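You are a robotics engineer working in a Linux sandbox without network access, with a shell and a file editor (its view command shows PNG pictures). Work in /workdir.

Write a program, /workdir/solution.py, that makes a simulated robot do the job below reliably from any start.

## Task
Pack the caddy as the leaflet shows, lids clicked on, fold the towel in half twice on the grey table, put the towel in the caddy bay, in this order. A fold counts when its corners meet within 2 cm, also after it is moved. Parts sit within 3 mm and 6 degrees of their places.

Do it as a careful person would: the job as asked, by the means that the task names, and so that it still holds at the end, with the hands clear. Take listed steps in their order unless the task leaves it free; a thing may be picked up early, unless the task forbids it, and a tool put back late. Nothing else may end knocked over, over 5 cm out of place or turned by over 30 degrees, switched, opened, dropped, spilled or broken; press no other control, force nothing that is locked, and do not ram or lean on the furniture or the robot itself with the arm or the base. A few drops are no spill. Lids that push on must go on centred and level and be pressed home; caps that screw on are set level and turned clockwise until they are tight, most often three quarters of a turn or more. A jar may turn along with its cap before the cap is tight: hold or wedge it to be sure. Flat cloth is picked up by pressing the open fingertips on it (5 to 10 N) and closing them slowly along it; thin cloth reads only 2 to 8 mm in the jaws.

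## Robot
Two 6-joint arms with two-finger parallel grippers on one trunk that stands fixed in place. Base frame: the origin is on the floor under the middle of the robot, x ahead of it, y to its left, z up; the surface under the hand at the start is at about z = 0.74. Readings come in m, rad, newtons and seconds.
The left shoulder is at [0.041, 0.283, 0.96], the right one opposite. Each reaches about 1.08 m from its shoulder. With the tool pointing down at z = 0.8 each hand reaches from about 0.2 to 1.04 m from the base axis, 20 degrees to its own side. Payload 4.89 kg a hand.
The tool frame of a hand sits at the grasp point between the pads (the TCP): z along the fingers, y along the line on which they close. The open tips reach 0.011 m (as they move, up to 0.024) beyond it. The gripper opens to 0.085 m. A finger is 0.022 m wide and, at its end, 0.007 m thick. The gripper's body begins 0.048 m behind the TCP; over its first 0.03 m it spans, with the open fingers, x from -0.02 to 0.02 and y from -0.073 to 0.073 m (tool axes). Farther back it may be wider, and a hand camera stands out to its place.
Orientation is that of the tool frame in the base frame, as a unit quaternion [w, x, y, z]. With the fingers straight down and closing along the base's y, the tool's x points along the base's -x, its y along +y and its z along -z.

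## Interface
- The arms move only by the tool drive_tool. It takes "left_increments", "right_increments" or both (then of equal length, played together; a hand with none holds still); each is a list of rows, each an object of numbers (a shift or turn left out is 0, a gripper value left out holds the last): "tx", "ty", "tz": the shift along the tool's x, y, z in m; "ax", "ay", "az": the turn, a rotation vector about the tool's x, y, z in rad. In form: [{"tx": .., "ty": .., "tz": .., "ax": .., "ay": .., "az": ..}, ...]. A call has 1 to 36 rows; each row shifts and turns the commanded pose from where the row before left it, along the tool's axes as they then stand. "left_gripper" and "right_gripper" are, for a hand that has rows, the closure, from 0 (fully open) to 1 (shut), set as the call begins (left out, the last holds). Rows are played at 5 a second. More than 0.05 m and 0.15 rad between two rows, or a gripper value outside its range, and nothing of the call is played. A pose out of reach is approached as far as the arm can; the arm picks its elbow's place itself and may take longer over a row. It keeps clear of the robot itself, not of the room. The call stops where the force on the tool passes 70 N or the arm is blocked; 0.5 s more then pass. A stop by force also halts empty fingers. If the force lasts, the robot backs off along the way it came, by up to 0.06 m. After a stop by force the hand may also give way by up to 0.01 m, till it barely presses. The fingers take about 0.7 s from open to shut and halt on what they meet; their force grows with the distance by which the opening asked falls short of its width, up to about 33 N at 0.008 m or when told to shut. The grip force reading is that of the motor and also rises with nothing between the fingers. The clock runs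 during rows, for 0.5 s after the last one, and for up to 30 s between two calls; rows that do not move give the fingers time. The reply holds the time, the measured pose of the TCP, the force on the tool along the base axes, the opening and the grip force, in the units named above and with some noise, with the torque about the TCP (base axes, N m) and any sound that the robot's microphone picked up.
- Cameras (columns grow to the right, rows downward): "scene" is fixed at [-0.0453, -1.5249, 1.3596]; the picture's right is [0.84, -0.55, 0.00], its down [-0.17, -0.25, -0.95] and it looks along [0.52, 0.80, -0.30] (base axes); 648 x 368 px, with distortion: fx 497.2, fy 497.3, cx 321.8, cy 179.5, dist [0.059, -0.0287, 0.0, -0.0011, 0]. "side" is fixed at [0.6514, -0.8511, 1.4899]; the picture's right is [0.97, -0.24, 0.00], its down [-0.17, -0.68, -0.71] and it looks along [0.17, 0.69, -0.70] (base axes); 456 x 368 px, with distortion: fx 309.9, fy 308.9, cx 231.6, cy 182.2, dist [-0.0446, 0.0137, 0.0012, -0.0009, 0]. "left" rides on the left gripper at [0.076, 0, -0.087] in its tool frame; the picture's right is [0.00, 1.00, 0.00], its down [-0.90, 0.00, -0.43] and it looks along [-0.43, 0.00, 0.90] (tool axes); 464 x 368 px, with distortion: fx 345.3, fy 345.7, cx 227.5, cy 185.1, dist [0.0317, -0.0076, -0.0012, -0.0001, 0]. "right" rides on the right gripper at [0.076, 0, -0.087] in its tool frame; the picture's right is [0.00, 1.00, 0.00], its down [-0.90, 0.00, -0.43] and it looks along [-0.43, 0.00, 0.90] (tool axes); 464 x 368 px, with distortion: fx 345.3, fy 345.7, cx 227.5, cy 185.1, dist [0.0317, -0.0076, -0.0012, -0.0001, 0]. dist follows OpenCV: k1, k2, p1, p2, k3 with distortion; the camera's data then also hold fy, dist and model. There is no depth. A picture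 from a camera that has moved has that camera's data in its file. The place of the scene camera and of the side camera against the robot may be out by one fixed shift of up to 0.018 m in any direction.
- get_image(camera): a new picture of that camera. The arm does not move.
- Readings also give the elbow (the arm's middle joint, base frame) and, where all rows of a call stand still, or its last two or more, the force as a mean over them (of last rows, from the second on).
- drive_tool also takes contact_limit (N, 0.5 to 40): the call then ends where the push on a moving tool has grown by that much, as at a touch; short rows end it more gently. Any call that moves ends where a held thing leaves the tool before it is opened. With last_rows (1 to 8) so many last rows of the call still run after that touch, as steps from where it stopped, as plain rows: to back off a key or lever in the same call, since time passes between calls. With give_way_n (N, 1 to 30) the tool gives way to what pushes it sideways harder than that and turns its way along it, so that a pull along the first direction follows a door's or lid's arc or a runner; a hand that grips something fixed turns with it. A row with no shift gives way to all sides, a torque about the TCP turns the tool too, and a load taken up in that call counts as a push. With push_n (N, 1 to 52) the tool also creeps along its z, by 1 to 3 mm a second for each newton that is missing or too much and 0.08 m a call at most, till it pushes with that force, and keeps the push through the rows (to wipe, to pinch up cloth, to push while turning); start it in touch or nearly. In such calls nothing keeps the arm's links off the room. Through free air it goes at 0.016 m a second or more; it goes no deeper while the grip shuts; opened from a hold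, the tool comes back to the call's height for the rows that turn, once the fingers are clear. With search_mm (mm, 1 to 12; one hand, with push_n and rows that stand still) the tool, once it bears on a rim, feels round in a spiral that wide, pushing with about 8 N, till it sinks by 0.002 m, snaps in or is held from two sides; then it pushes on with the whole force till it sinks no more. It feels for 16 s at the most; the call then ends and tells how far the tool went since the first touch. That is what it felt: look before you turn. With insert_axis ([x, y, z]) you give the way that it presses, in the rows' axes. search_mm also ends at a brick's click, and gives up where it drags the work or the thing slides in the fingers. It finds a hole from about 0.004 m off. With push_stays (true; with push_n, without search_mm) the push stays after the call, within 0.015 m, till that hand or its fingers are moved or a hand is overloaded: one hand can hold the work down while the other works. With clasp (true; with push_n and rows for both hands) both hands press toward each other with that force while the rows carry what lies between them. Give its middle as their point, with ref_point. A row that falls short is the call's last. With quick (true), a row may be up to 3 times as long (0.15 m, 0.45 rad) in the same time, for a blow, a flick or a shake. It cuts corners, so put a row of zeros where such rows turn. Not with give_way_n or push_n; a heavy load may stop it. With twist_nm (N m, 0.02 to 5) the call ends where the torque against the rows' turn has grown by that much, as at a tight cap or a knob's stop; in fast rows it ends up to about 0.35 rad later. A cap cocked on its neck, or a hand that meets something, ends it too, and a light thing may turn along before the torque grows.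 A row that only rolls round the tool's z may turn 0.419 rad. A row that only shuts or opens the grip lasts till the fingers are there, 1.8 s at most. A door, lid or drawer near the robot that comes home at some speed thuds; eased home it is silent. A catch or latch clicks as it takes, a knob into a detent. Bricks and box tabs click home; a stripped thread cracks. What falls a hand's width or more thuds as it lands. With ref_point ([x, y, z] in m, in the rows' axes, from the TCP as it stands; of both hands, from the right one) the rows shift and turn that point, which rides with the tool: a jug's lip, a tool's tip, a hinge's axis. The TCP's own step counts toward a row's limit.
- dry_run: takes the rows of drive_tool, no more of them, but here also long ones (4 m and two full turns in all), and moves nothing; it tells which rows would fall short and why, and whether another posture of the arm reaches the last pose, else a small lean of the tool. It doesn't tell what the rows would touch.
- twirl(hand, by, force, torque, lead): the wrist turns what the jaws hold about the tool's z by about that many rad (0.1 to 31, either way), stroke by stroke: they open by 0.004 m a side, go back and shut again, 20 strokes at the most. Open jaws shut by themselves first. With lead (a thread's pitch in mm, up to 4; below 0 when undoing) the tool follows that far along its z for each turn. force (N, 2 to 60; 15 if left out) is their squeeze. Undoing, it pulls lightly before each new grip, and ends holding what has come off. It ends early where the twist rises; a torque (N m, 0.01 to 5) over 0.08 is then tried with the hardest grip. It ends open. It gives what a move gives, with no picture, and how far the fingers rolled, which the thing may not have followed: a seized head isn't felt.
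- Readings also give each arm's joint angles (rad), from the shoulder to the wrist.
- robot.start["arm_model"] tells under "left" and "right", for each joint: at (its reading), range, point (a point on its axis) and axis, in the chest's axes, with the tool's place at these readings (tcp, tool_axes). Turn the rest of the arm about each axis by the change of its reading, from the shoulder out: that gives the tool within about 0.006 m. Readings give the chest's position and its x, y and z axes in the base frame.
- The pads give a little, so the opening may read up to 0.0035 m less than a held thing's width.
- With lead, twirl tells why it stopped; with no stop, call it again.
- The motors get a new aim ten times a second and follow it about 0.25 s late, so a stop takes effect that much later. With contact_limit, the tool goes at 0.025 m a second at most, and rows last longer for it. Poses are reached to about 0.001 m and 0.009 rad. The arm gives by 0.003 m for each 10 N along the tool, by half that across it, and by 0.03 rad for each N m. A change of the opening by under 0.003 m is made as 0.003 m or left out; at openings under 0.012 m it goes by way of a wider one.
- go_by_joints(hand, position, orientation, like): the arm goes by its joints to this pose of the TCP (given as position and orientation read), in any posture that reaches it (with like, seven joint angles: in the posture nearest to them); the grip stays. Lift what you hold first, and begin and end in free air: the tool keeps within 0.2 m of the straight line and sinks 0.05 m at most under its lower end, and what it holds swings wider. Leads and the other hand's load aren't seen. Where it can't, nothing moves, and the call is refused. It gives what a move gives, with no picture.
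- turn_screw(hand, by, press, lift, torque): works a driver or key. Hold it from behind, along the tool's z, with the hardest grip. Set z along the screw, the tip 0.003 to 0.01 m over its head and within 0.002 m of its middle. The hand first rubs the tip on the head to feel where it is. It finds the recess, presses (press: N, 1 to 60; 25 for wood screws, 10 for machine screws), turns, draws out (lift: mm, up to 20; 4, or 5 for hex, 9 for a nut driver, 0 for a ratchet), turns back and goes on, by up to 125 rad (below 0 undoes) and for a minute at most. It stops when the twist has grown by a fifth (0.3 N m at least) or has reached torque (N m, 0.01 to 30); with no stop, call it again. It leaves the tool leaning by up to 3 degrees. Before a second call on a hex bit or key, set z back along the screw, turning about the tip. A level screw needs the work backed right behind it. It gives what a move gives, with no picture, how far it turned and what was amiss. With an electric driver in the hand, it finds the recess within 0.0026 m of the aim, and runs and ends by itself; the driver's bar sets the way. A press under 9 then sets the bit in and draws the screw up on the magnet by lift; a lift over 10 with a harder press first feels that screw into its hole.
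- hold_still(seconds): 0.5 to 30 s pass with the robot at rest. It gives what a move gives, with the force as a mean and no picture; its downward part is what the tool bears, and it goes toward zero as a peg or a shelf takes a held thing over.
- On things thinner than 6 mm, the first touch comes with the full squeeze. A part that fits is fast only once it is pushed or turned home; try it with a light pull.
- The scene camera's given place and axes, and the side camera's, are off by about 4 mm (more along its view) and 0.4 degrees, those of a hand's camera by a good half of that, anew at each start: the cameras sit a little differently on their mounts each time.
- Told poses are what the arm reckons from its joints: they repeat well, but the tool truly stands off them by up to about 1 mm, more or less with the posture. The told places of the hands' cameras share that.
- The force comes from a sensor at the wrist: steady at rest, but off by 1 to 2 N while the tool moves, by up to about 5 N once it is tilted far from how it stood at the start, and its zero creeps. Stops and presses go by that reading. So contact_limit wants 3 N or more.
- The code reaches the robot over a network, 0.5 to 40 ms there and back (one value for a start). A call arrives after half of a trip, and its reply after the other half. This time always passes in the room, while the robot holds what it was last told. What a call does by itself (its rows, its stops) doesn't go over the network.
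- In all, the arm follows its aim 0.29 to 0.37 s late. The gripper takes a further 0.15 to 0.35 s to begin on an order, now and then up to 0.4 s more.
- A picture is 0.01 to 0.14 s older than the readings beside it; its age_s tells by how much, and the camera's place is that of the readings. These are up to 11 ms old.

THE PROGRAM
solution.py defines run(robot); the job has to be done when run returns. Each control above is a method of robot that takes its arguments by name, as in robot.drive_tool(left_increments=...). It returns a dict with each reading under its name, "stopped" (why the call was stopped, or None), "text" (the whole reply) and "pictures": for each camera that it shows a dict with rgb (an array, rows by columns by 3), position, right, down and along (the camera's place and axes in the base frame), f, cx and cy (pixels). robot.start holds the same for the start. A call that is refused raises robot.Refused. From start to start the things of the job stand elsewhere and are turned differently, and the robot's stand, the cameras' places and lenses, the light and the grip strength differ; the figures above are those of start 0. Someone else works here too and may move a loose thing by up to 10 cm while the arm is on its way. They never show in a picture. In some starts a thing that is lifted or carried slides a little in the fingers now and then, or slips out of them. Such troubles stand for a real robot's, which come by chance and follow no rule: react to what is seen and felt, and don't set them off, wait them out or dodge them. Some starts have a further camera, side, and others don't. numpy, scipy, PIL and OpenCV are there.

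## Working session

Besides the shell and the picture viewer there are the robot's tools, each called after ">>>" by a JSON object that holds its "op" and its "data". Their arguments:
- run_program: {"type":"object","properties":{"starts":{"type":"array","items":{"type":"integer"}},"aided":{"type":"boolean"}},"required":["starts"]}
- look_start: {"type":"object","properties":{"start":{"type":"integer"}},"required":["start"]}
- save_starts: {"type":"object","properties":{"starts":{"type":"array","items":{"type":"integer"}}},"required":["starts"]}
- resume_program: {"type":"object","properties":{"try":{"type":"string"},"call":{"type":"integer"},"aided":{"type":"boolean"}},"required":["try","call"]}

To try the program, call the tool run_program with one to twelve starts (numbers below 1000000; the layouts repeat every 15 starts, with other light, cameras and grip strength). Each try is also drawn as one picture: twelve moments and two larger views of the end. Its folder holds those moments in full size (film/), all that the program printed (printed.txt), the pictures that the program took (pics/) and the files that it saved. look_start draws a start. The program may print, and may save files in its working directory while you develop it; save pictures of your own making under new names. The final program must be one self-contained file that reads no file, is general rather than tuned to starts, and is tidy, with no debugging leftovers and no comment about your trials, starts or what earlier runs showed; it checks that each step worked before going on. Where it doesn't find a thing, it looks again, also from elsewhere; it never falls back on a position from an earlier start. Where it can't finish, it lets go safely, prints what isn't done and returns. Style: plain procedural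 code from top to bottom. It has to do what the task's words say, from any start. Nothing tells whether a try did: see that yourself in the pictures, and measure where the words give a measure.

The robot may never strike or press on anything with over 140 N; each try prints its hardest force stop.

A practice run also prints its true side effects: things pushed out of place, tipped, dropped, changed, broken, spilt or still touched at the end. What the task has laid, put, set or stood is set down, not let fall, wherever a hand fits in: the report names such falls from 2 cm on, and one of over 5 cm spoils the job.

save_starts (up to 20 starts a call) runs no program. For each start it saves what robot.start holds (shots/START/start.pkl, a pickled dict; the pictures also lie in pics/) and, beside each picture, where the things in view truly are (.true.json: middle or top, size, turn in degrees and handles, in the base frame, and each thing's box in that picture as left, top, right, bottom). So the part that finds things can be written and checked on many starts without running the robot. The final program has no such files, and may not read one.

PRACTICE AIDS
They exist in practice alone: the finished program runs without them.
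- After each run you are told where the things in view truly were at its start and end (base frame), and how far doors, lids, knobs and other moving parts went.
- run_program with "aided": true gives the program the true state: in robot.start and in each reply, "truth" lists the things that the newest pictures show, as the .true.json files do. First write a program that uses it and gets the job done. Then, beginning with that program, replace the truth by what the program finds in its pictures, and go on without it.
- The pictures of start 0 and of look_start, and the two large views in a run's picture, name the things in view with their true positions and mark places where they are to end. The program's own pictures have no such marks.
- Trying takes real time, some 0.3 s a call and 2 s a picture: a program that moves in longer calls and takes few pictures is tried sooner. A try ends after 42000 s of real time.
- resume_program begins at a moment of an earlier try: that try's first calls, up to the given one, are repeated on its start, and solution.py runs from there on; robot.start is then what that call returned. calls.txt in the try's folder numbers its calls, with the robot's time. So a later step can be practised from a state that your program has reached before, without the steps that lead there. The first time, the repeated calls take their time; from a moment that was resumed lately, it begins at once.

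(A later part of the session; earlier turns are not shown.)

```bash
cd /workdir && for d in runs/035_*; do echo "== $d"; f=$(find $d -name log.txt); grep -E "PACKED|round|PEEK (survey|draped|over|fold1|fold2|end)|Trying|beneath|trail length|CAP|wall" $f | cut -c1-200 | grep -vE "PEEK (draped|over|survey)" ; done
```

```text
== runs/035_start1
[  24.6 c19] PACKED variant 0
[  31.4 c26] round 0 -129 0
[  60.1 c42] trail length 0.4554 [ 0.756 -0.051]
[  72.7 c53] Trying again: the towel isn't in the fingers
[  97.5 c65] round 0 -164 False
[ 127.5 c81] trail length 0.4403 [ 0.776 -0.038]
[ 156.5 c101] beneath [(0.2438197588340387), (0.36424696110521226)]
[ 162.3 c104] round 1 -107 True
[ 191.4 c120] trail length 0.4580 [ 0.723 -0.046]
[ 222.6 c141] beneath [(0.37130886470023416)]
[ 228.6 c144] round 2 -87 True
[ 257.8 c160] trail length 0.4578 [ 0.714 -0.045]
[ 288.4 c180] beneath [(0.21393721780127192), (0.3784622213059729)]
[ 294.2 c183] round 3 -112 True
[ 323.8 c199] trail length 0.4307 [ 0.746 -0.023]
[ 354.4 c220] beneath [(0.24943305688196118)]
[ 448.8 c277] PEEK fold1 [[580, 158, -1], [581, -116, -1], [578, -114, 4], [577, 154, 4]] d [274, 272, 7, 6, 270, 268] open 0.5100 top 13 tips []
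[ 504.7 c310] PEEK fold2 [[579, -119, 19], [580, -115, -2], [577, -113, 3], [582, -107, 19]] d [21, 17, 12, 6, 23, 18] open 0.2600 top 40 tips []
[ 540.2 c326] PEEK end [[774, -525, 24], [781, -523, 7], [777, -523, 12], [784, -519, 22]] d [18, 13, 12, 6, 16, 13] open 0.2700 top 40 tips []
[ 540.2 c326] wall 2206.4323
== runs/035_start16
[  23.9 c19] PACKED variant 1
[  30.6 c26] round 0 -127 1
[  60.4 c42] trail length 0.4656 [ 0.637  -0.0287]
[  88.4 c62] beneath [(0.21172200915181677), (0.3831011594569041)]
[  93.8 c65] round 1 -110 True
[ 123.1 c81] trail length 0.4633 [ 0.738 -0.056]
[ 152.1 c101] beneath [(0.23737571398455598), (0.371742272442626)]
[ 246.9 c158] PEEK fold1 [[579, -115, 3], [577, 153, 11], [579, 155, 4], [581, -117, -2]] d [268, 270, 6, 8, 270, 272] open 0.5100 top 13 tips []
[ 300.6 c191] PEEK fold2 [[579, -115, 4], [580, -107, 13], [586, -119, 16], [581, -117, -1]] d [12, 14, 6, 14, 17, 18] open 0.2600 top 41 tips []
[ 329.7 c207] PEEK end [[778, -524, 12], [782, -526, 17], [781, -523, 24], [780, -524, 7]] d [7, 12, 5, 8, 10, 17] open 0.2600 top 41 tips []
[ 329.7 c207] wall 1401.3102
== runs/035_start18
[  24.2 c19] PACKED variant 1
[  30.9 c26] round 0 -115 1
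[  60.7 c42] trail length 0.4672 [ 0.726 -0.057]
[  91.1 c62] beneath [(0.21860023984245067), (0.38498174828283765)]
[  96.6 c65] round 1 -112 True
[ 125.7 c81] trail length 0.4567 [ 0.749 -0.052]
[ 155.4 c102] beneath [(0.2526900326543383)]
[ 263.1 c165] PEEK fold1 [[577, -114, 7], [578, 157, 7], [582, 162, 4], [580, -110, -3]] d [271, 276, 11, 7, 267, 272] open 0.5100 top 22 tips []
[ 313.2 c198] PEEK fold2 [[577, -115, 6], [579, -106, 12], [583, -113, 16], [579, -111, -2]] d [11, 12, 9, 9, 15, 19] open 0.2600 top 39 tips []
[ 346.9 c214] PEEK end [[801, -546, 13], [799, -547, 18], [797, -545, 24], [800, -549, 7]] d [5, 12, 7, 7, 11, 18] open 0.2600 top 42 tips []
[ 346.9 c214] wall 1428.6214
== runs/035_start19
[  24.7 c19] PACKED variant 0
[  31.6 c26] round 0 -124 0
[  57.6 c42] trail length 0.4625 [ 0.74  -0.058]
[  88.2 c62] beneath [(0.23740218188252457), (0.35972265358623706)]
[  93.8 c65] round 1 -103 True
[ 122.5 c81] trail length 0.4562 [ 0.796 -0.058]
[ 152.5 c102] beneath [(0.3688423048460069)]
[ 158.8 c105] round 2 -83 True
[ 184.9 c121] trail length 0.4584 [ 0.751 -0.053]
[ 213.9 c141] beneath [(0.20633086686060534), (0.37342209257109815)]
[ 219.6 c144] round 3 -117 True
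[ 249.2 c160] trail length 0.4487 [ 0.774 -0.046]
[ 279.1 c181] beneath [(0.24640943296596246), (0.3817618423415737)]
[ 396.7 c247] PEEK fold1 [[580, 156, 0], [581, -119, -5], [579, -116, 6], [577, 153, 5]] d [275, 272, 7, 12, 272, 269] open 0.5100 top 12 tips []
[ 447.6 c280] PEEK fold2 [[583, -119, 18], [581, -118, -5], [579, -116, 6], [577, -113, 17]] d [23, 13, 9, 11, 23, 12] open 0.2600 top 39 tips []
[ 481.6 c296] PEEK end [[794, -552, 26], [800, -552, 7], [798, -553, 13], [802, -554, 21]] d [20, 14, 10, 6, 14, 9] open 0.2600 top 37 tips []
[ 481.6 c296] wall 1939.3506
== runs/035_start23
[  24.1 c19] PACKED variant 1
[  30.9 c26] round 0 -115 1
[  60.3 c42] trail length 0.4690 [ 0.697 -0.052]
[  72.3 c53] Trying again: the towel isn't in the fingers
[  97.3 c65] round 0 -175 False
[ 123.6 c81] trail length 0.4604 [ 0.68  -0.039]
[ 152.6 c101] beneath [(0.2140170100043785), (0.38646356662798914)]
[ 158.8 c104] round 1 -109 True
[ 188.7 c120] trail length 0.4664 [ 0.68  -0.047]
[ 218.6 c141] beneath [(0.3711884460143816)]
[ 224.0 c144] round 2 -79 True
[ 250.6 c160] trail length 0.4622 [ 0.823 -0.062]
[ 280.8 c181] beneath [(0.21659261196948612), (0.38519996451817007)]
[ 286.6 c184] round 3 -110 True
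[ 316.4 c200] trail length 0.4645 [ 0.679 -0.043]
[ 347.8 c221] beneath [(0.2497748662461028), (0.3683543771945716)]
[ 396.8 c247] Trying again: the right hand fell short of its goal
[ 403.2 c249] Trying again: the right hand fell short of its goal
[ 450.9 c285] PEEK fold1 [[580, 159, 4], [582, -114, -7], [580, -114, 9], [576, 154, 6]] d [273, 273, 7, 16, 268, 268] open 0.5100 top 12 tips []
[ 503.6 c318] PEEK fold2 [[577, -119, 17], [582, -116, -7], [580, -116, 6], [570, -110, 13]] d [25, 12, 12, 13, 24, 14] open 0.2600 top 38 tips []
[ 537.7 c334] PEEK end [[772, -501, 24], [774, -498, 7], [775, -494, 13], [778, -507, 20]] d [17, 13, 9, 7, 16, 15] open 0.2700 top 41 tips []
[ 537.7 c334] wall 2262.4481
== runs/035_start3
[  25.7 c19] PACKED variant 1
[  32.7 c26] round 0 -116 1
[  64.4 c42] trail length 0.4633 [ 0.71 -0.05]
[  78.1 c52] Trying again: the towel isn't in the fingers
[ 103.0 c64] round 0 7 1
[ 118.5 c75] Trying again: the towel isn't in the fingers
[ 130.6 c83] round 0 -119 1
[ 163.4 c100] trail length 0.2680 [0.714  0.1533]
[ 169.1 c103] round 1 -50 True
[ 197.9 c120] trail length 0.4407 [ 0.679  -0.0187]
[ 227.6 c140] beneath [(0.37097978866619963)]
[ 233.5 c143] round 2 -80 True
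[ 262.6 c159] trail length 0.4215 [ 0.709 -0.006]
[ 293.1 c180] beneath []
[ 315.7 c189] round 3 -2 True
[ 343.0 c205] trail length 0.4456 [ 0.717 -0.036]
[ 374.0 c225] beneath [(0.251451813622795), (0.36821984774182526)]
[ 462.2 c279] PEEK fold1 [[579, 154, 5], [582, -118, 12], [584, -120, -6], [579, 157, -2]] d [272, 274, 8, 18, 275, 277] open 0.5100 top 31 tips []
[ 514.0 c312] PEEK fold2 [[579, -111, 15], [582, -117, 10], [583, -117, -6], [584, -122, 20]] d [8, 22, 13, 16, 11, 26] open 0.2600 top 52 tips []
[ 549.1 c328] PEEK end [[799, -556, 18], [797, -547, 13], [799, -552, 7], [798, -553, 25]] d [10, 12, 8, 8, 13, 18] open 0.2600 top 43 tips []
[ 549.1 c328] wall 2314.7174
== runs/035_start31
[  23.8 c19] PACKED variant 1
[  30.4 c26] round 0 -127 1
[  60.3 c42] trail length 0.4548 [ 0.711 -0.041]
[  88.2 c62] beneath [(0.20734575607315786), (0.38201351720077925)]
[  94.1 c65] round 1 -112 True
[ 124.8 c82] trail length 0.4526 [ 0.695 -0.037]
[ 155.0 c103] beneath [(0.37287849661603745)]
[ 160.6 c106] round 2 -76 True
[ 186.9 c122] trail length 0.4224 [0.642  0.0177]
[ 218.7 c143] beneath [(0.23439522373584154)]
[ 309.9 c200] PEEK fold1 [[582, -120, -5], [577, 156, 5], [579, 152, 16], [580, -117, 2]] d [276, 273, 8, 12, 273, 269] open 0.5200 top 16 tips []
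[ 363.6 c233] PEEK fold2 [[581, -119, -5], [582, -117, 16], [577, -101, 8], [578, -115, 1]] d [21, 23, 8, 19, 16, 16] open 0.2600 top 44 tips []
[ 397.1 c249] PEEK end [[788, -524, 7], [782, -517, 24], [772, -521, 18], [782, -521, 13]] d [19, 20, 9, 12, 12, 11] open 0.2600 top 44 tips []
[ 397.1 c249] wall 1615.9933
== runs/035_start33
[  24.3 c19] PACKED variant 1
[  31.2 c26] round 0 -115 1
[  59.7 c42] trail length 0.4667 [ 0.717 -0.054]
[  89.0 c62] beneath [(0.2139900931666401), (0.37760832523155835)]
[  94.5 c65] round 1 -108 True
[ 122.8 c81] trail length 0.4412 [ 0.731 -0.033]
[ 153.2 c102] beneath [(0.2503477453985552)]
[ 259.4 c165] PEEK fold1 [[583, -116, 5], [593, 145, 23], [577, 151, -19], [577, -122, -16]] d [262, 268, 23, 45, 270, 273] open 0.4800 top 46 tips []
[ 309.9 c198] PEEK fold2 [[586, -119, 6], [580, -110, 10], [562, -107, 8], [575, -125, -10]] d [12, 27, 20, 18, 25, 29] open 0.2700 top 41 tips []
[ 344.0 c214] PEEK end [[792, -530, 13], [785, -537, 14], [770, -553, 18], [800, -554, 10]] d [10, 32, 25, 22, 23, 31] open 0.2700 top 42 tips []
[ 344.0 c214] Trying again: the towel's corners don't meet
[ 384.0 c231] round 0 -41 1
[ 412.3 c248] trail length 0.3911 [0.756 0.015]
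[ 417.6 c251] round 1 -20 True
[ 430.0 c261] Trying again: the towel isn't in the fingers
[ 440.8 c269] round 0 -157 False
[ 471.6 c286] trail length 0.3925 [0.685  0.0327]
[ 477.7 c289] round 1 -36 True
[ 505.5 c306] trail length 0.3886 [0.644  0.0507]
[ 510.8 c309] round 2 -10 True
[ 538.7 c326] trail length 0.4479 [ 0.694 -0.03 ]
[ 560.7 c341] CAP reached
[ 560.7 c341] wall 2438.8887
== runs/035_start34
[  25.9 c19] PACKED variant 0
[  33.6 c26] round 0 -115 0
[  59.8 c42] trail length 0.4661 [ 0.792 -0.067]
[  88.9 c62] beneath [(0.23732599699906065), (0.3659445124499059)]
[  94.3 c65] round 1 -101 True
[ 123.2 c81] trail length 0.4792 [ 0.645  -0.0457]
[ 152.2 c101] beneath [(0.3901752947613397)]
[ 157.7 c104] round 2 -61 True
[ 183.8 c120] trail length 0.4038 [0.698 0.015]
[ 189.5 c123] round 3 10 True
[ 218.6 c140] trail length 0.3792 [0.727 0.03 ]
[ 224.7 c143] round 4 12 True
[ 253.2 c160] trail length 0.4396 [ 0.677  -0.0187]
[ 281.9 c180] beneath [(0.36096445862487186)]
[ 287.5 c183] round 5 -78 True
[ 316.2 c199] trail length 0.4411 [ 0.689 -0.022]
[ 346.3 c219] beneath [(0.11832246138195845)]
[ 352.0 c222] Trying again: can't make out a short side of the towel
[ 361.1 c229] round 0 107 0
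[ 367.8 c232] Trying again: a move was stopped: stopped in row 3 (left hand): the force on the tool passed its limit at 144 N (the readings are from after the stop); the commanded pose is now the meas
[ 378.9 c239] round 0 34 0
[ 408.0 c256] trail length 0.4091 [0.735 0.001]
[ 413.3 c259] round 1 11 True
[ 441.9 c276] trail length 0.3478 [0.714 0.069]
[ 447.4 c279] round 2 -3 True
[ 475.7 c296] trail length 0.3356 [0.748 0.073]
[ 481.0 c299] round 3 -13 True
[ 509.9 c316] trail length 0.3345 [0.707  0.0877]
[ 515.2 c319] round 4 -25 True
[ 543.8 c336] trail length 0.3382 [0.75  0.068]
[ 549.1 c339] round 5 -15 True
[ 561.3 c347] CAP reached
[ 561.3 c347] wall 2029.9918
== runs/035_start38
[  25.0 c19] PACKED variant 1
[  32.0 c26] round 0 -116 1
[  61.9 c42] trail length 0.4669 [ 0.739 -0.061]
[  74.9 c53] Trying again: the towel isn't in the fingers
[  99.5 c65] round 0 71 1
[ 115.7 c77] Trying again: the towel slipped or caught: stopped in row 10 (left hand): the held thing left the tool; the commanded pose is now the measured one
[ 126.1 c85] round 0 13 1
[ 131.6 c88] Trying again: a move was stopped: stopped in row 3 (left hand): the force on the tool passed its limit at 195 N (the readings are from after the stop); the commanded pose is now the measu
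[ 141.3 c95] round 0 114 1
[ 172.9 c112] trail length 0.3940 [0.716 0.018]
[ 178.5 c115] round 1 -24 True
[ 207.1 c132] trail length 0.3863 [0.772 0.016]
[ 212.6 c135] round 2 -16 True
[ 226.3 c145] Trying again: the towel isn't in the fingers
[ 237.7 c153] round 0 -62 1
[ 265.9 c169] trail length 0.4705 [ 0.641  -0.0357]
[ 293.8 c189] beneath [(0.22078073341023954), (0.3698144458867371)]
[ 299.6 c192] round 1 -119 True
[ 330.5 c208] trail length 0.4671 [ 0.735 -0.06 ]
[ 361.5 c228] beneath [(0.2606819143729142), (0.38241540574202754)]
[ 479.1 c294] PEEK fold1 [[580, 150, 3], [581, -118, 4], [585, -123, 0], [580, 152, -6]] d [268, 273, 9, 8, 270, 275] open 0.5200 top 13 tips []
[ 529.2 c327] PEEK fold2 [[581, -113, 16], [580, -117, 3], [584, -122, -2], [586, -121, 23]] d [14, 20, 12, 8, 21, 25] open 0.2600 top 40 tips []
[ 561.1 c340] CAP reached
[ 561.1 c340] wall 2092.5681
== runs/035_start4
[  25.5 c19] PACKED variant 0
[  32.6 c26] round 0 -121 0
[  60.5 c42] trail length 0.4655 [ 0.803 -0.065]
[  90.5 c62] beneath [(0.24059735983611155), (0.366790074368211)]
[  96.2 c65] round 1 -101 True
[ 126.7 c81] trail length 0.4655 [ 0.812 -0.065]
[ 158.9 c102] beneath [(0.2470521121649776), (0.3698510044662083)]
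[ 275.6 c171] PEEK fold1 [[581, -106, 12], [581, 162, 5], [581, 169, 1], [571, -101, 4]] d [268, 275, 14, 8, 263, 270] open 0.5200 top 16 tips []
[ 334.1 c204] PEEK fold2 [[577, -101, 9], [575, -95, 18], [573, -103, 21], [568, -95, 1]] d [11, 13, 13, 9, 18, 22] open 0.2600 top 40 tips []
[ 369.1 c220] PEEK end [[800, -550, 15], [805, -550, 22], [796, -555, 26], [797, -561, 12]] d [9, 13, 12, 11, 17, 15] open 0.2700 top 41 tips []
[ 369.1 c220] wall 1561.3311
== runs/035_start8
[  24.1 c19] PACKED variant 1
[  31.0 c26] round 0 -117 1
[  60.0 c42] trail length 0.4674 [ 0.702 -0.053]
[  88.6 c62] beneath [(0.21521825560245866), (0.3846519523072685)]
[  94.1 c65] round 1 -116 True
[ 123.3 c81] trail length 0.4718 [ 0.71  -0.059]
[ 152.8 c102] beneath [(0.23174445124552084), (0.37016529643810736)]
[ 266.8 c169] PEEK fold1 [[578, -116, 4], [577, 152, 10], [581, 157, 3], [580, -117, -1]] d [268, 273, 5, 9, 269, 274] open 0.5100 top 12 tips []
[ 316.0 c202] PEEK fold2 [[579, -117, 4], [573, -109, 8], [581, -118, 17], [580, -118, -2]] d [11, 13, 6, 15, 15, 19] open 0.2600 top 38 tips []
[ 348.6 c218] PEEK end [[781, -503, 12], [778, -507, 17], [774, -499, 25], [780, -500, 7]] d [7, 15, 6, 12, 12, 19] open 0.2600 top 42 tips []
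[ 348.6 c218] wall 1366.5319
```

```bash
cd /workdir && for d in runs/038_*; do echo "== $d"; f=$(find $d -name log.txt); grep -E "PACKED|PEEK (turned|fold1|fold2|end)|Trying|CAP|wall" $f | cut -c1-200 ; done; ls runs/033_start144 runs/033_start144/*/ | head -40
```

```text
== runs/038_start121
[  25.5 c19] PACKED variant 0
[ 156.2 c102] PEEK turned [[983, 150, 4], [976, -111, 25], [586, -118, -22], [586, 147, -23]] d [262, 480, 398, 393, 470, 265] open 0.9500 top 44 tips []
[ 238.5 c153] PEEK fold1 [[582, 157, 0], [582, -119, -6], [580, -113, 1], [582, 148, 5]] d [276, 270, 10, 9, 267, 261] open 0.5200 top 14 tips []
[ 294.2 c186] PEEK fold2 [[581, -108, 25], [579, -117, -5], [578, -112, 1], [576, -101, 23]] d [31, 25, 9, 8, 32, 25] open 0.2700 top 43 tips []
[ 329.5 c202] PEEK end [[769, -515, 25], [785, -523, 7], [783, -525, 12], [782, -521, 29]] d [25, 22, 15, 6, 22, 17] open 0.2600 top 46 tips []
[ 329.5 c202] Trying again: the towel's corners don't meet
[ 470.5 c278] CAP reached
[ 470.5 c278] wall 1628.4558
== runs/038_start123
[  24.2 c19] PACKED variant 1
[ 149.8 c101] PEEK turned [[983, 153, 4], [974, -107, 9], [582, -111, -18], [581, 154, -19]] d [260, 481, 403, 393, 473, 265] open 0.9300 top 39 tips []
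[ 241.0 c158] PEEK fold1 [[583, 162, 2], [581, -112, -2], [581, -110, 4], [578, 154, 2]] d [274, 272, 9, 6, 266, 264] open 0.5000 top 32 tips []
[ 296.0 c191] PEEK fold2 [[583, -109, 20], [581, -114, -1], [581, -113, 5], [575, -103, 17]] d [22, 16, 10, 6, 22, 17] open 0.2600 top 37 tips []
[ 329.8 c207] PEEK end [[789, -548, 26], [799, -554, 7], [801, -550, 13], [795, -555, 22]] d [22, 18, 10, 7, 16, 12] open 0.2600 top 38 tips []
[ 329.8 c207] wall 1162.6271
== runs/038_start124
[  25.2 c19] PACKED variant 0
[ 153.0 c101] PEEK turned [[978, 153, 18], [970, -108, 11], [581, -119, -16], [584, 150, -23]] d [261, 482, 396, 390, 466, 269] open 0.9100 top 39 tips []
[ 232.3 c152] PEEK fold1 [[583, 156, -5], [582, -119, 1], [578, -113, 5], [579, 153, 1]] d [275, 269, 8, 8, 272, 266] open 0.5200 top 13 tips []
[ 286.0 c185] PEEK fold2 [[583, -119, 21], [582, -119, 0], [578, -114, 4], [576, -112, 18]] d [21, 18, 10, 8, 20, 14] open 0.2500 top 39 tips []
[ 319.8 c201] PEEK end [[792, -556, 29], [796, -555, 9], [790, -560, 11], [797, -561, 27]] d [20, 19, 7, 8, 19, 17] open 0.2600 top 36 tips []
[ 319.8 c201] wall 1041.6225
== runs/038_start128
[  25.1 c19] PACKED variant 0
[ 138.8 c91] Trying again: the towel isn't in the fingers
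[ 211.8 c133] Trying again: the towel isn't in the fingers
[ 219.7 c136] Trying again: the left hand fell short of its goal
[ 272.5 c173] Trying again: the towel isn't in the fingers
[ 470.5 c294] CAP reached
[ 470.5 c294] wall 1485.6943
== runs/038_start16
[  23.9 c19] PACKED variant 1
[ 147.0 c101] PEEK turned [[983, 150, 6], [977, -104, 20], [585, -111, -21], [582, 154, -20]] d [254, 477, 402, 394, 473, 265] open 0.9400 top 40 tips []
[ 158.5 c111] Trying again: the towel isn't in the fingers
[ 231.9 c157] PEEK fold1 [[582, 157, -6], [582, -121, -7], [580, -114, 0], [579, 150, 1]] d [278, 271, 10, 10, 271, 264] open 0.5200 top 13 tips []
[ 286.8 c190] PEEK fold2 [[583, -118, 20], [580, -119, -5], [578, -113, 1], [577, -103, 16]] d [25, 20, 17, 9, 27, 18] open 0.2700 top 41 tips []
[ 320.2 c206] PEEK end [[778, -526, 28], [784, -526, 7], [778, -527, 12], [782, -526, 23]] d [22, 16, 6, 8, 16, 12] open 0.2600 top 41 tips []
[ 320.2 c206] wall 1048.0112
== runs/038_start18
[  24.2 c19] PACKED variant 1
[ 150.8 c102] PEEK turned [[984, 154, 4], [975, -107, 7], [581, -111, -16], [583, 154, -20]] d [261, 483, 402, 395, 472, 265] open 0.9400 top 38 tips []
[ 251.4 c162] PEEK fold1 [[583, 161, -1], [583, -112, 3], [593, -109, 8], [580, 151, 5]] d [273, 270, 12, 12, 263, 260] open 0.4800 top 43 tips []
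[ 305.5 c195] PEEK fold2 [[588, -106, 25], [581, -107, 3], [592, -107, 9], [589, -95, 17]] d [23, 17, 14, 13, 20, 15] open 0.2400 top 56 tips []
[ 305.5 c195] Trying again: a corner of the towel isn't square
[ 470.3 c298] CAP reached
[ 470.3 c298] wall 1606.9714
== runs/038_start19
[  24.8 c19] PACKED variant 0
[ 157.4 c101] PEEK turned [[974, 150, 25], [969, -117, 3], [582, -123, -14], [584, 146, -22]] d [268, 479, 393, 387, 467, 269] open 0.9200 top 39 tips []
[ 237.3 c152] PEEK fold1 [[582, 169, -5], [574, -107, 2], [586, -112, 7], [577, 157, 1]] d [276, 281, 14, 14, 264, 269] open 0.5000 top 44 tips []
[ 289.9 c185] PEEK fold2 [[588, -107, 23], [572, -100, 3], [585, -107, 7], [577, -94, 20]] d [27, 16, 17, 15, 19, 20] open 0.2500 top 43 tips []
[ 289.9 c185] Trying again: the towel isn't folded in half
[ 472.4 c295] CAP reached
[ 472.4 c295] wall 1605.2488
== runs/038_start31
[  24.0 c19] PACKED variant 1
[ 149.9 c99] Trying again: the left hand fell short of its goal
[ 212.4 c141] PEEK fold1 [[586, -117, -1], [579, 158, 3], [580, 156, 9], [579, -112, 8]] d [275, 273, 12, 6, 270, 268] open 0.4900 top 13 tips []
[ 261.8 c174] PEEK fold2 [[584, -117, -1], [584, -116, 17], [578, -107, 13], [578, -113, 8]] d [18, 18, 12, 12, 11, 8] open 0.2600 top 40 tips []
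[ 296.3 c190] PEEK end [[782, -521, 7], [780, -525, 23], [781, -528, 17], [777, -519, 13]] d [17, 12, 8, 7, 12, 11] open 0.2600 top 43 tips []
[ 296.3 c190] wall 1023.8848
== runs/038_start33
[  24.9 c19] PACKED variant 0
[ 150.4 c102] PEEK turned [[974, 156, 5], [975, -109, 18], [585, -113, -23], [583, 154, -16]] d [265, 474, 392, 392, 473, 267] open 0.9300 top 39 tips []
[ 228.8 c153] PEEK fold1 [[583, 158, -3], [581, -117, -3], [579, -114, 3], [577, 152, -1]] d [275, 272, 9, 7, 269, 266] open 0.5000 top 30 tips []
[ 293.7 c198] PEEK fold2 [[586, -109, 20], [580, -119, -2], [578, -117, 3], [573, -100, 18]] d [25, 20, 16, 6, 28, 23] open 0.2600 top 48 tips []
[ 327.2 c214] PEEK end [[789, -547, 29], [803, -551, 7], [804, -552, 12], [794, -556, 25]] d [26, 23, 11, 5, 21, 17] open 0.2600 top 43 tips []
[ 327.2 c214] wall 1232.6214
== runs/038_start34
[  24.5 c19] PACKED variant 0
[ 153.6 c101] PEEK turned [[980, 151, 14], [969, -114, 17], [582, -120, -14], [581, 147, -21]] d [265, 482, 401, 388, 469, 267] open 0.9200 top 41 tips []
[ 215.2 c143] PEEK fold1 [[582, 157, -3], [584, -119, 3], [579, -112, 4], [578, 152, 2]] d [276, 269, 8, 9, 271, 264] open 0.5200 top 27 tips []
[ 269.9 c176] PEEK fold2 [[587, -118, 21], [583, -119, 2], [578, -112, 3], [579, -107, 18]] d [19, 21, 14, 9, 20, 16] open 0.2500 top 39 tips []
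[ 304.9 c192] PEEK end [[793, -549, 28], [797, -552, 11], [787, -556, 12], [788, -557, 25]] d [18, 18, 10, 11, 17, 13] open 0.2500 top 42 tips []
[ 304.9 c192] wall 1113.9479
== runs/038_start4
[  25.5 c19] PACKED variant 0
[ 166.5 c107] PEEK turned [[971, 147, 22], [961, -104, 3], [583, -123, -9], [584, 144, -23]] d [252, 474, 390, 379, 452, 267] open 0.8900 top 42 tips []
[ 257.0 c164] PEEK fold1 [[584, 165, -1], [581, -110, -2], [581, -110, 4], [576, 154, 1]] d [275, 275, 14, 6, 264, 264] open 0.5000 top 15 tips []
[ 310.6 c197] PEEK fold2 [[580, -112, 23], [579, -111, -1], [580, -113, 5], [571, -107, 17]] d [24, 18, 12, 6, 20, 16] open 0.2600 top 38 tips []
[ 345.2 c213] PEEK end [[790, -554, 28], [796, -558, 7], [801, -553, 11], [795, -562, 25]] d [22, 20, 10, 8, 18, 18] open 0.2700 top 37 tips []
[ 345.2 c213] wall 1226.1919
== runs/038_start8
[  25.8 c19] PACKED variant 0
[ 165.3 c109] PEEK turned [[976, 153, 23], [976, -110, 18], [580, -116, -17], [587, 156, -20]] d [263, 480, 391, 398, 473, 272] open 0.9200 top 37 tips []
[ 243.4 c160] PEEK fold1 [[584, 158, -5], [582, -116, 1], [583, -115, 7], [579, 153, 0]] d [274, 273, 9, 6, 269, 268] open 0.5000 top 33 tips []
[ 293.4 c193] PEEK fold2 [[584, -110, 22], [579, -113, 1], [581, -112, 7], [577, -103, 20]] d [22, 15, 10, 6, 22, 16] open 0.2500 top 46 tips []
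[ 326.1 c209] PEEK end [[772, -495, 27], [783, -503, 7], [783, -500, 13], [778, -503, 24]] d [24, 18, 10, 7, 18, 12] open 0.2600 top 38 tips []
[ 326.1 c209] wall 1108.3005
runs/033_start144:
calls.txt
film
film.png
pics
printed.txt
solution.py

runs/033_start144/film/:
00_0s.png
01_39s.png
02_68s.png
03_107s.png
04_165s.png
05_233s.png
06_308s.png
07_446s.png
08_621s.png
09_813s.png
10_907s.png
11_1055s.png

runs/033_start144/pics/:
000_left.json
000_left.png
000_right.json
000_right.png
000_scene.json
000_scene.png
000_side.json
000_side.png
003_right.json
003_right.png
006_right.json
006_right.png
008_right.json
008_right.png
011_right.json
011_right.png
013_right.json
```

```bash
cd /workdir; for d in runs/02[0-5]_*; do f=$(find $d -name log.txt); [ -n "$f" ] && grep -qE "PEEK end" $f && { echo "== $d"; grep -E "PEEK (hem|back|fold1|fold2|end)" $f | tail -5 | cut -c1-150; }; done | tail -120; cat runs/034_start153/printed.txt | tail -20; cat runs/034_start153/*/log.txt runs/034_start153/log.txt 2>/dev/null | tail
```

```text
== runs/022_start97
[ 642.6 c377] PEEK hem [[577, 169, -11], [572, -106, -5], [979, -101, 15], [977, 154, 17]] d [275, 485, 401, 408, 482, 255] open 0.9700 top 17 tips []
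[ 670.2 c395] PEEK back [[591, 152, 68], [595, -107, 72], [585, -118, -7], [587, 154, -10]] d [259, 280, 78, 80, 274, 272] open 0.5100 top 72 tips [[6
[ 681.0 c403] PEEK fold1 [[578, 155, 2], [577, -113, 11], [585, -118, -7], [586, 155, -10]] d [268, 273, 14, 20, 269, 273] open 0.5200 top 13 tips []
[ 731.4 c436] PEEK fold2 [[578, -110, 22], [575, -109, 10], [584, -113, -9], [586, -120, 29]] d [12, 32, 15, 21, 25, 39] open 0.2500 top 41 tips []
[ 764.8 c452] PEEK end [[810, -465, 20], [797, -463, 13], [800, -463, 7], [801, -461, 33]] d [15, 17, 16, 7, 20, 26] open 0.2600 top 38 tips []
== runs/022_start98
[ 758.7 c464] PEEK hem [[971, 154, 13], [983, -105, 11], [580, -127, -12], [580, 147, -23]] d [259, 482, 393, 404, 477, 274] open 0.9600 top 13 tips [
[ 786.0 c482] PEEK back [[585, 158, -9], [581, -113, -4], [594, -113, 60], [588, 150, 68]] d [271, 280, 77, 65, 273, 263] open 0.5000 top 75 tips [[61
[ 796.7 c490] PEEK fold1 [[585, 159, -8], [581, -114, -4], [580, -113, 2], [576, 153, -1]] d [273, 272, 13, 6, 267, 266] open 0.5100 top 15 tips []
[ 847.4 c523] PEEK fold2 [[581, -117, 26], [581, -116, -3], [580, -115, 3], [571, -108, 26]] d [29, 23, 13, 6, 32, 26] open 0.2600 top 37 tips []
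[ 880.6 c539] PEEK end [[772, -493, 28], [782, -495, 7], [780, -494, 13], [782, -501, 25]] d [23, 17, 13, 6, 19, 14] open 0.2700 top 38 tips []
== runs/022_start99
[ 619.0 c377] PEEK hem [[575, 168, -6], [574, -108, -5], [981, -107, 9], [980, 153, 17]] d [276, 491, 406, 407, 483, 260] open 0.9800 top 17 tips []
[ 645.9 c395] PEEK back [[595, 153, 64], [596, -111, 70], [584, -122, -7], [583, 150, -9]] d [264, 284, 74, 79, 273, 272] open 0.5100 top 71 tips [[61
[ 656.3 c403] PEEK fold1 [[578, 152, 6], [576, -115, 7], [584, -122, -7], [583, 151, -9]] d [267, 274, 16, 18, 267, 273] open 0.5100 top 13 tips []
[ 705.7 c436] PEEK fold2 [[577, -109, 19], [573, -111, 8], [581, -118, -8], [584, -121, 29]] d [12, 29, 17, 19, 26, 37] open 0.2600 top 38 tips []
[ 740.0 c452] PEEK end [[785, -599, 18], [775, -603, 12], [778, -599, 7], [774, -598, 35]] d [12, 13, 20, 7, 24, 28] open 0.2500 top 40 tips []
== runs/024_start108
[ 741.3 c427] PEEK hem [[575, 158, -12], [573, -119, -7], [980, -110, 14], [980, 145, 13]] d [277, 486, 406, 408, 486, 255] open 0.9700 top 14 tips []
[ 769.4 c445] PEEK back [[592, 151, 67], [596, -110, 72], [584, -117, -7], [584, 153, -6]] d [261, 278, 73, 80, 275, 270] open 0.5200 top 72 tips [[61
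[ 780.2 c453] PEEK fold1 [[578, 155, 3], [577, -114, 9], [585, -117, -8], [584, 154, -7]] d [269, 272, 12, 19, 269, 271] open 0.5200 top 13 tips []
[ 832.2 c486] PEEK fold2 [[578, -110, 15], [577, -114, 9], [585, -116, -7], [586, -118, 28]] d [7, 24, 17, 18, 21, 35] open 0.2600 top 40 tips []
[ 867.6 c502] PEEK end [[796, -556, 21], [792, -554, 14], [796, -551, 7], [793, -549, 34]] d [8, 15, 15, 9, 21, 27] open 0.2500 top 44 tips []
== runs/024_start109
[ 618.7 c370] PEEK hem [[577, 166, -8], [572, -108, -1], [982, -108, 12], [984, 149, 15]] d [274, 489, 408, 410, 486, 257] open 0.9800 top 15 tips []
[ 646.0 c388] PEEK back [[595, 153, 65], [596, -108, 73], [584, -116, -7], [584, 152, -8]] d [261, 279, 74, 81, 273, 268] open 0.5200 top 73 tips [[61
[ 656.6 c396] PEEK fold1 [[580, 155, 3], [577, -113, 11], [585, -117, -8], [584, 154, -8]] d [268, 272, 12, 21, 268, 271] open 0.5200 top 13 tips []
[ 721.4 c440] PEEK fold2 [[577, -104, 14], [579, -112, 11], [584, -116, -3], [585, -109, 29]] d [9, 22, 18, 15, 19, 33] open 0.2600 top 41 tips []
[ 755.0 c456] PEEK end [[787, -559, 20], [792, -560, 14], [793, -554, 7], [787, -550, 34]] d [8, 15, 17, 9, 23, 28] open 0.2500 top 44 tips []
== runs/024_start110
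[ 754.3 c466] PEEK hem [[977, 203, 12], [981, -56, 16], [577, -77, -12], [578, 198, -19]] d [259, 489, 400, 406, 478, 275] open 0.9800 top 16 tips []
[ 781.8 c484] PEEK back [[585, 205, -9], [586, -64, -10], [593, -64, 63], [588, 197, 66]] d [269, 279, 75, 73, 272, 261] open 0.5000 top 73 tips [[609
[ 792.6 c492] PEEK fold1 [[584, 205, -8], [586, -65, -10], [579, -67, 1], [577, 202, -1]] d [270, 272, 10, 13, 267, 269] open 0.5100 top 12 tips []
[ 846.9 c525] PEEK fold2 [[581, -70, 22], [586, -65, -10], [579, -67, 1], [570, -58, 17]] d [33, 21, 17, 13, 32, 20] open 0.2600 top 36 tips []
[ 879.9 c541] PEEK end [[799, -414, 30], [797, -413, 7], [795, -416, 12], [795, -422, 25]] d [23, 19, 10, 6, 20, 14] open 0.2600 top 38 tips []
== runs/024_start111
[ 789.4 c477] PEEK hem [[579, 207, -4], [573, -70, -5], [982, -65, 13], [984, 193, 13]] d [277, 486, 406, 409, 488, 258] open 0.9800 top 13 tips []
[ 816.8 c495] PEEK back [[594, 195, 66], [593, -66, 72], [586, -71, -9], [583, 200, -7]] d [261, 276, 74, 81, 278, 271] open 0.5200 top 73 tips [[611,
[ 827.7 c503] PEEK fold1 [[578, 199, 5], [576, -73, 7], [586, -71, -9], [584, 200, -8]] d [272, 270, 14, 19, 274, 271] open 0.5200 top 13 tips []
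[ 878.9 c536] PEEK fold2 [[573, -61, 13], [573, -71, 7], [584, -70, -10], [583, -75, 26]] d [12, 27, 22, 20, 22, 36] open 0.2600 top 40 tips []
[ 913.2 c552] PEEK end [[784, -431, 19], [782, -429, 13], [783, -430, 7], [788, -418, 33]] d [7, 12, 20, 6, 24, 29] open 0.2500 top 45 tips []
== runs/024_start112
[1228.6 c742] PEEK hem [[580, 166, -11], [574, -111, -11], [981, -105, 13], [980, 149, 16]] d [277, 485, 401, 408, 483, 254] open 0.9700 top 16 tips [
[1256.4 c760] PEEK back [[595, 153, 66], [596, -112, 71], [585, -117, -9], [582, 151, -7]] d [265, 280, 74, 81, 275, 268] open 0.5100 top 71 tips [[61
[1267.1 c768] PEEK fold1 [[580, 154, 4], [576, -115, 3], [585, -117, -9], [583, 153, -9]] d [269, 271, 13, 15, 268, 270] open 0.5100 top 13 tips []
[1320.4 c801] PEEK fold2 [[578, -109, 21], [575, -112, 4], [584, -114, -9], [585, -118, 32]] d [18, 31, 16, 16, 30, 41] open 0.2600 top 40 tips []
[1353.8 c817] PEEK end [[812, -460, 20], [803, -465, 13], [803, -461, 7], [797, -457, 36]] d [12, 16, 22, 7, 25, 30] open 0.2600 top 38 tips []
== runs/024_start114
[ 775.3 c475] PEEK hem [[575, 157, -9], [574, -118, -1], [983, -110, 15], [981, 147, 15]] d [275, 488, 407, 409, 486, 257] open 0.9700 top 15 tips []
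[ 803.0 c493] PEEK back [[592, 151, 65], [599, -109, 71], [584, -116, -9], [583, 153, -8]] d [260, 277, 74, 82, 274, 269] open 0.5200 top 71 tips [[61
[ 814.2 c501] PEEK fold1 [[578, 154, 4], [578, -113, 10], [585, -116, -9], [583, 154, -9]] d [267, 270, 14, 20, 268, 270] open 0.5200 top 15 tips []
[ 865.8 c534] PEEK fold2 [[573, -107, 14], [579, -114, 9], [585, -117, -9], [585, -115, 31]] d [10, 28, 22, 19, 23, 40] open 0.2500 top 40 tips []
[ 901.7 c550] PEEK end [[771, -606, 19], [771, -600, 13], [773, -599, 7], [768, -595, 37]] d [8, 14, 21, 6, 25, 31] open 0.2500 top 41 tips []
== runs/024_start115
[1179.1 c700] PEEK hem [[580, -90, -8], [575, 185, -3], [991, 177, 3], [989, -92, 3]] d [275, 490, 409, 416, 498, 269] open 1.0000 top 7 tips []
[1206.6 c718] PEEK back [[595, -92, 65], [597, 168, 71], [579, 183, 0], [578, -91, 0]] d [260, 283, 67, 75, 269, 274] open 0.5100 top 71 tips [[610, 1
[1217.4 c726] PEEK fold1 [[581, -92, 5], [579, 175, 4], [579, 183, -2], [578, -92, -1]] d [267, 275, 7, 10, 267, 275] open 0.5100 top 13 tips []
[1292.3 c770] PEEK fold2 [[580, -90, 6], [584, -81, 17], [582, -94, 19], [577, -89, -1]] d [15, 14, 8, 13, 21, 21] open 0.2600 top 40 tips []
[1325.9 c786] PEEK end [[788, -443, 14], [788, -440, 21], [782, -447, 27], [785, -448, 10]] d [8, 15, 7, 11, 14, 17] open 0.2600 top 39 tips []
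== runs/024_start116
[ 623.3 c358] PEEK hem [[574, 219, -7], [580, -58, -14], [979, -50, 16], [979, 203, 19]] d [277, 487, 406, 400, 478, 253] open 0.9700 top 19 tips []
[ 651.0 c376] PEEK back [[594, 210, 68], [592, -52, 67], [585, -60, -9], [584, 210, -7]] d [262, 281, 76, 77, 272, 270] open 0.5100 top 72 tips [[609,
[ 662.0 c384] PEEK fold1 [[578, 211, 5], [580, -57, 0], [585, -60, -9], [584, 211, -8]] d [268, 271, 14, 11, 268, 271] open 0.5100 top 14 tips []
[ 714.0 c417] PEEK fold2 [[574, -50, 11], [578, -57, 1], [584, -60, -9], [584, -58, 32]] d [13, 24, 25, 12, 32, 41] open 0.2500 top 40 tips []
[ 748.1 c433] PEEK end [[798, -417, 18], [802, -412, 11], [806, -408, 7], [799, -404, 38]] d [9, 16, 24, 7, 28, 32] open 0.2500 top 44 tips []
== runs/024_start117
[ 699.9 c390] PEEK hem [[573, 162, -9], [573, -114, -8], [979, -108, 14], [980, 149, 13]] d [276, 488, 408, 407, 485, 257] open 0.9800 top 14 tips []
[ 728.3 c408] PEEK back [[592, 154, 70], [594, -107, 74], [584, -111, -7], [584, 159, -7]] d [261, 276, 78, 82, 278, 270] open 0.5200 top 74 tips [[61
[ 739.2 c416] PEEK fold1 [[576, 158, 4], [576, -111, 6], [584, -111, -7], [585, 159, -7]] d [269, 269, 14, 15, 270, 270] open 0.5200 top 12 tips []
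[ 796.4 c449] PEEK fold2 [[571, -101, 10], [576, -111, 7], [583, -111, -7], [583, -113, 29]] d [12, 23, 25, 16, 23, 36] open 0.2500 top 40 tips []
[ 831.8 c465] PEEK end [[786, -482, 19], [788, -478, 14], [790, -472, 7], [787, -469, 34]] d [7, 16, 20, 9, 22, 27] open 0.2500 top 44 tips []
== runs/024_start118
[1002.5 c576] PEEK hem [[980, 152, 7], [984, -112, 9], [579, -129, -11], [574, 146, -15]] d [264, 490, 407, 406, 485, 275] open 0.9800 top 11 tips []
[1030.3 c594] PEEK back [[583, 157, -5], [580, -115, 3], [592, -111, 68], [595, 151, 72]] d [272, 278, 78, 66, 275, 262] open 0.5200 top 73 tips [[611
[1042.1 c602] PEEK fold1 [[583, 157, -5], [580, -115, -2], [578, -114, 3], [577, 155, 2]] d [272, 271, 9, 5, 270, 269] open 0.5200 top 12 tips []
[1098.6 c635] PEEK fold2 [[586, -119, 23], [580, -116, -1], [577, -115, 4], [574, -107, 15]] d [25, 21, 19, 6, 19, 14] open 0.2500 top 39 tips []
[1133.4 c651] PEEK end [[789, -549, 30], [793, -551, 10], [787, -557, 12], [788, -558, 23]] d [20, 20, 11, 9, 16, 11] open 0.2600 top 39 tips []
== runs/024_start119
[ 858.3 c501] PEEK hem [[574, -75, -5], [571, 197, -17], [968, 198, 3], [985, -51, 6]] d [272, 479, 412, 398, 483, 250] open 0.9500 top 22 tips []
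[ 886.2 c519] PEEK back [[601, -56, 75], [591, 205, 77], [579, 212, 6], [580, -60, 0]] d [261, 278, 78, 72, 276, 272] open 0.5100 top 77 tips [[609, 1
[ 897.2 c527] PEEK fold1 [[576, -58, 11], [572, 209, 12], [579, 212, 3], [580, -60, 0]] d [267, 270, 12, 12, 269, 272] open 0.5100 top 12 tips []
[ 949.3 c560] PEEK fold2 [[577, -59, 7], [572, -49, 11], [585, -63, 15], [580, -59, 1]] d [12, 12, 7, 20, 16, 15] open 0.2600 top 38 tips []
[ 983.2 c576] PEEK end [[781, -413, 13], [785, -417, 18], [785, -407, 24], [785, -410, 9]] d [8, 13, 6, 12, 11, 15] open 0.2600 top 41 tips []
== runs/025_start121
[ 518.5 c318] PEEK hem [[576, 155, -12], [581, -121, -15], [982, -100, 11], [981, 141, 17]] d [276, 480, 406, 402, 479, 241] open 0.9500 top 41 tips [
[ 547.6 c336] PEEK back [[596, 150, 70], [597, -110, 70], [585, -117, -8], [581, 151, -3]] d [260, 278, 75, 79, 271, 268] open 0.5200 top 71 tips [[61
[ 558.9 c344] PEEK fold1 [[580, 154, 4], [581, -114, 0], [585, -117, -8], [582, 154, -6]] d [268, 271, 10, 9, 268, 271] open 0.5200 top 14 tips []
[ 610.9 c377] PEEK fold2 [[578, -106, 14], [580, -114, 1], [585, -117, -8], [584, -114, 29]] d [15, 26, 18, 11, 28, 37] open 0.2600 top 41 tips []
[ 647.2 c393] PEEK end [[781, -524, 20], [783, -524, 11], [787, -521, 7], [777, -518, 38]] d [9, 15, 19, 6, 28, 33] open 0.2600 top 44 tips []
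== runs/025_start123
[ 544.6 c346] PEEK hem [[981, -101, 13], [983, 139, 16], [577, 159, -9], [572, -113, 3]] d [240, 481, 409, 407, 482, 272] open 0.9400 top 27 tips []
[ 571.8 c364] PEEK back [[585, -115, -9], [581, 158, -5], [591, 151, 64], [605, -108, 74]] d [273, 276, 86, 70, 279, 260] open 0.5100 top 74 tips [[61
[ 582.6 c372] PEEK fold1 [[585, -115, -9], [582, 158, -7], [578, 155, 4], [579, -111, 16]] d [273, 270, 26, 12, 270, 266] open 0.5100 top 16 tips []
[ 634.1 c405] PEEK fold2 [[584, -115, -8], [585, -118, 24], [578, -105, 15], [579, -112, 12]] d [32, 26, 21, 17, 15, 8] open 0.2500 top 41 tips []
[ 669.2 c421] PEEK end [[803, -547, 7], [800, -539, 30], [789, -544, 21], [798, -544, 17]] d [25, 20, 12, 15, 14, 10] open 0.2500 top 49 tips []
== runs/025_start124
[ 547.8 c340] PEEK hem [[578, 153, -8], [575, -122, 0], [977, -96, 22], [989, 134, 7]] d [275, 471, 412, 403, 487, 231] open 0.9300 top 49 tips []
[ 574.8 c358] PEEK back [[594, 151, 65], [596, -108, 71], [584, -116, -8], [579, 156, -5]] d [259, 277, 72, 80, 275, 272] open 0.5200 top 71 tips [[61
[ 585.6 c366] PEEK fold1 [[580, 154, 2], [576, -113, 9], [585, -116, -9], [580, 156, -5]] d [267, 270, 7, 20, 269, 272] open 0.5200 top 14 tips []
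[ 637.1 c399] PEEK fold2 [[574, -110, 14], [576, -115, 9], [585, -118, -8], [582, -118, 21]] d [7, 26, 13, 19, 14, 29] open 0.2500 top 40 tips []
[ 671.6 c415] PEEK end [[797, -561, 21], [794, -556, 14], [797, -555, 7], [793, -557, 27]] d [9, 15, 8, 8, 13, 20] open 0.2500 top 44 tips []
== runs/025_start127
[ 728.8 c433] PEEK hem [[577, -140, -6], [575, 136, -3], [953, 146, 10], [986, -98, 7]] d [276, 473, 411, 378, 473, 246] open 0.8700 top 33 tips []
[ 757.0 c451] PEEK back [[597, -112, 65], [598, 153, 69], [581, 157, -2], [581, -118, 1]] d [265, 278, 66, 73, 280, 275] open 0.4900 top 71 tips [[611
[ 767.8 c459] PEEK fold1 [[580, -114, 6], [580, 154, 8], [581, 156, -2], [581, -118, 0]] d [268, 270, 7, 10, 272, 274] open 0.5000 top 13 tips []
[ 824.5 c492] PEEK fold2 [[579, -114, 6], [582, -106, 15], [589, -112, 20], [581, -119, 0]] d [12, 17, 8, 10, 20, 23] open 0.2500 top 41 tips []
[ 859.5 c508] PEEK end [[799, -464, 13], [797, -463, 19], [792, -459, 25], [805, -462, 8]] d [6, 15, 8, 9, 14, 22] open 0.2600 top 40 tips []
== runs/025_start128
[ 702.5 c420] PEEK hem [[575, -132, -5], [571, 142, -10], [981, 135, 5], [981, -94, 7]] d [274, 486, 408, 410, 473, 229] open 0.9200 top 38 tips []
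[ 730.6 c438] PEEK back [[597, -108, 70], [597, 149, 70], [581, 154, -5], [581, -120, -1]] d [257, 273, 74, 77, 279, 274] open 0.5200 top 72 tips [[61
[ 741.6 c446] PEEK fold1 [[578, -115, 8], [580, 154, 9], [581, 154, -6], [581, -120, -1]] d [269, 269, 11, 15, 274, 274] open 0.5200 top 13 tips []
[ 793.0 c479] PEEK fold2 [[578, -115, 8], [583, -110, 14], [585, -118, 21], [581, -120, -1]] d [9, 15, 11, 11, 18, 22] open 0.2600 top 39 tips []
[ 828.2 c495] PEEK end [[773, -501, 13], [777, -494, 18], [778, -496, 26], [781, -497, 8]] d [9, 15, 10, 8, 11, 18] open 0.2500 top 43 tips []
== runs/025_start130
[ 626.5 c365] PEEK hem [[575, 177, -5], [576, -100, -3], [984, -83, 10], [974, 159, 27]] d [277, 485, 401, 409, 476, 243] open 0.9300 top 28 tips []
[ 654.9 c383] PEEK back [[596, 171, 72], [595, -93, 68], [585, -95, -8], [581, 177, -3]] d [264, 278, 77, 77, 280, 272] open 0.5000 top 72 tips [[610,
[ 666.2 c391] PEEK fold1 [[578, 174, 3], [580, -97, 7], [585, -96, -8], [581, 177, -3]] d [271, 270, 7, 16, 274, 273] open 0.5100 top 18 tips []
[ 719.8 c424] PEEK fold2 [[572, -84, 12], [581, -97, 7], [584, -96, -7], [581, -96, 20]] d [17, 25, 17, 14, 13, 27] open 0.2600 top 44 tips []
[ 754.9 c440] PEEK end [[784, -454, 17], [793, -440, 13], [792, -446, 7], [790, -447, 26]] d [17, 15, 13, 9, 15, 19] open 0.2600 top 46 tips []
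[ 783.4 c0] start [[798, -554, 20], [798, -547, 13], [800, -546, 7], [796, -546, 36]] 3d 29 top 0.7820
[ 791.8 c3] tips [ 0.7862 -0.5354  0.7792] [-1.8 -0.5  5.2]
[ 791.8 c3] p8on [[798, -554, 20], [799, -547, 13], [800, -546, 7], [796, -546, 36]] 3d 29 top 0.7820
[ 796.3 c4] p8off [[798, -554, 20], [799, -547, 13], [800, -546, 7], [796, -546, 36]] 3d 29 top 0.7820
[ 806.0 c7] tips [ 0.7884 -0.5387  0.7522] [-4.1  0.2 24.7]
[ 806.0 c7] p25on [[798, -554, 9], [799, -547, 7], [800, -546, 5], [799, -549, 11]] 3d 9 top 0.7790
[ 809.9 c8] p25off [[798, -554, 20], [799, -547, 13], [800, -546, 7], [796, -547, 36]] 3d 29 top 0.7800
[ 813.7 c9] later [[798, -554, 20], [799, -547, 13], [800, -546, 7], [796, -547, 36]] 3d 29 top 0.7800
[ 813.7 c9] wall 91.7390
```

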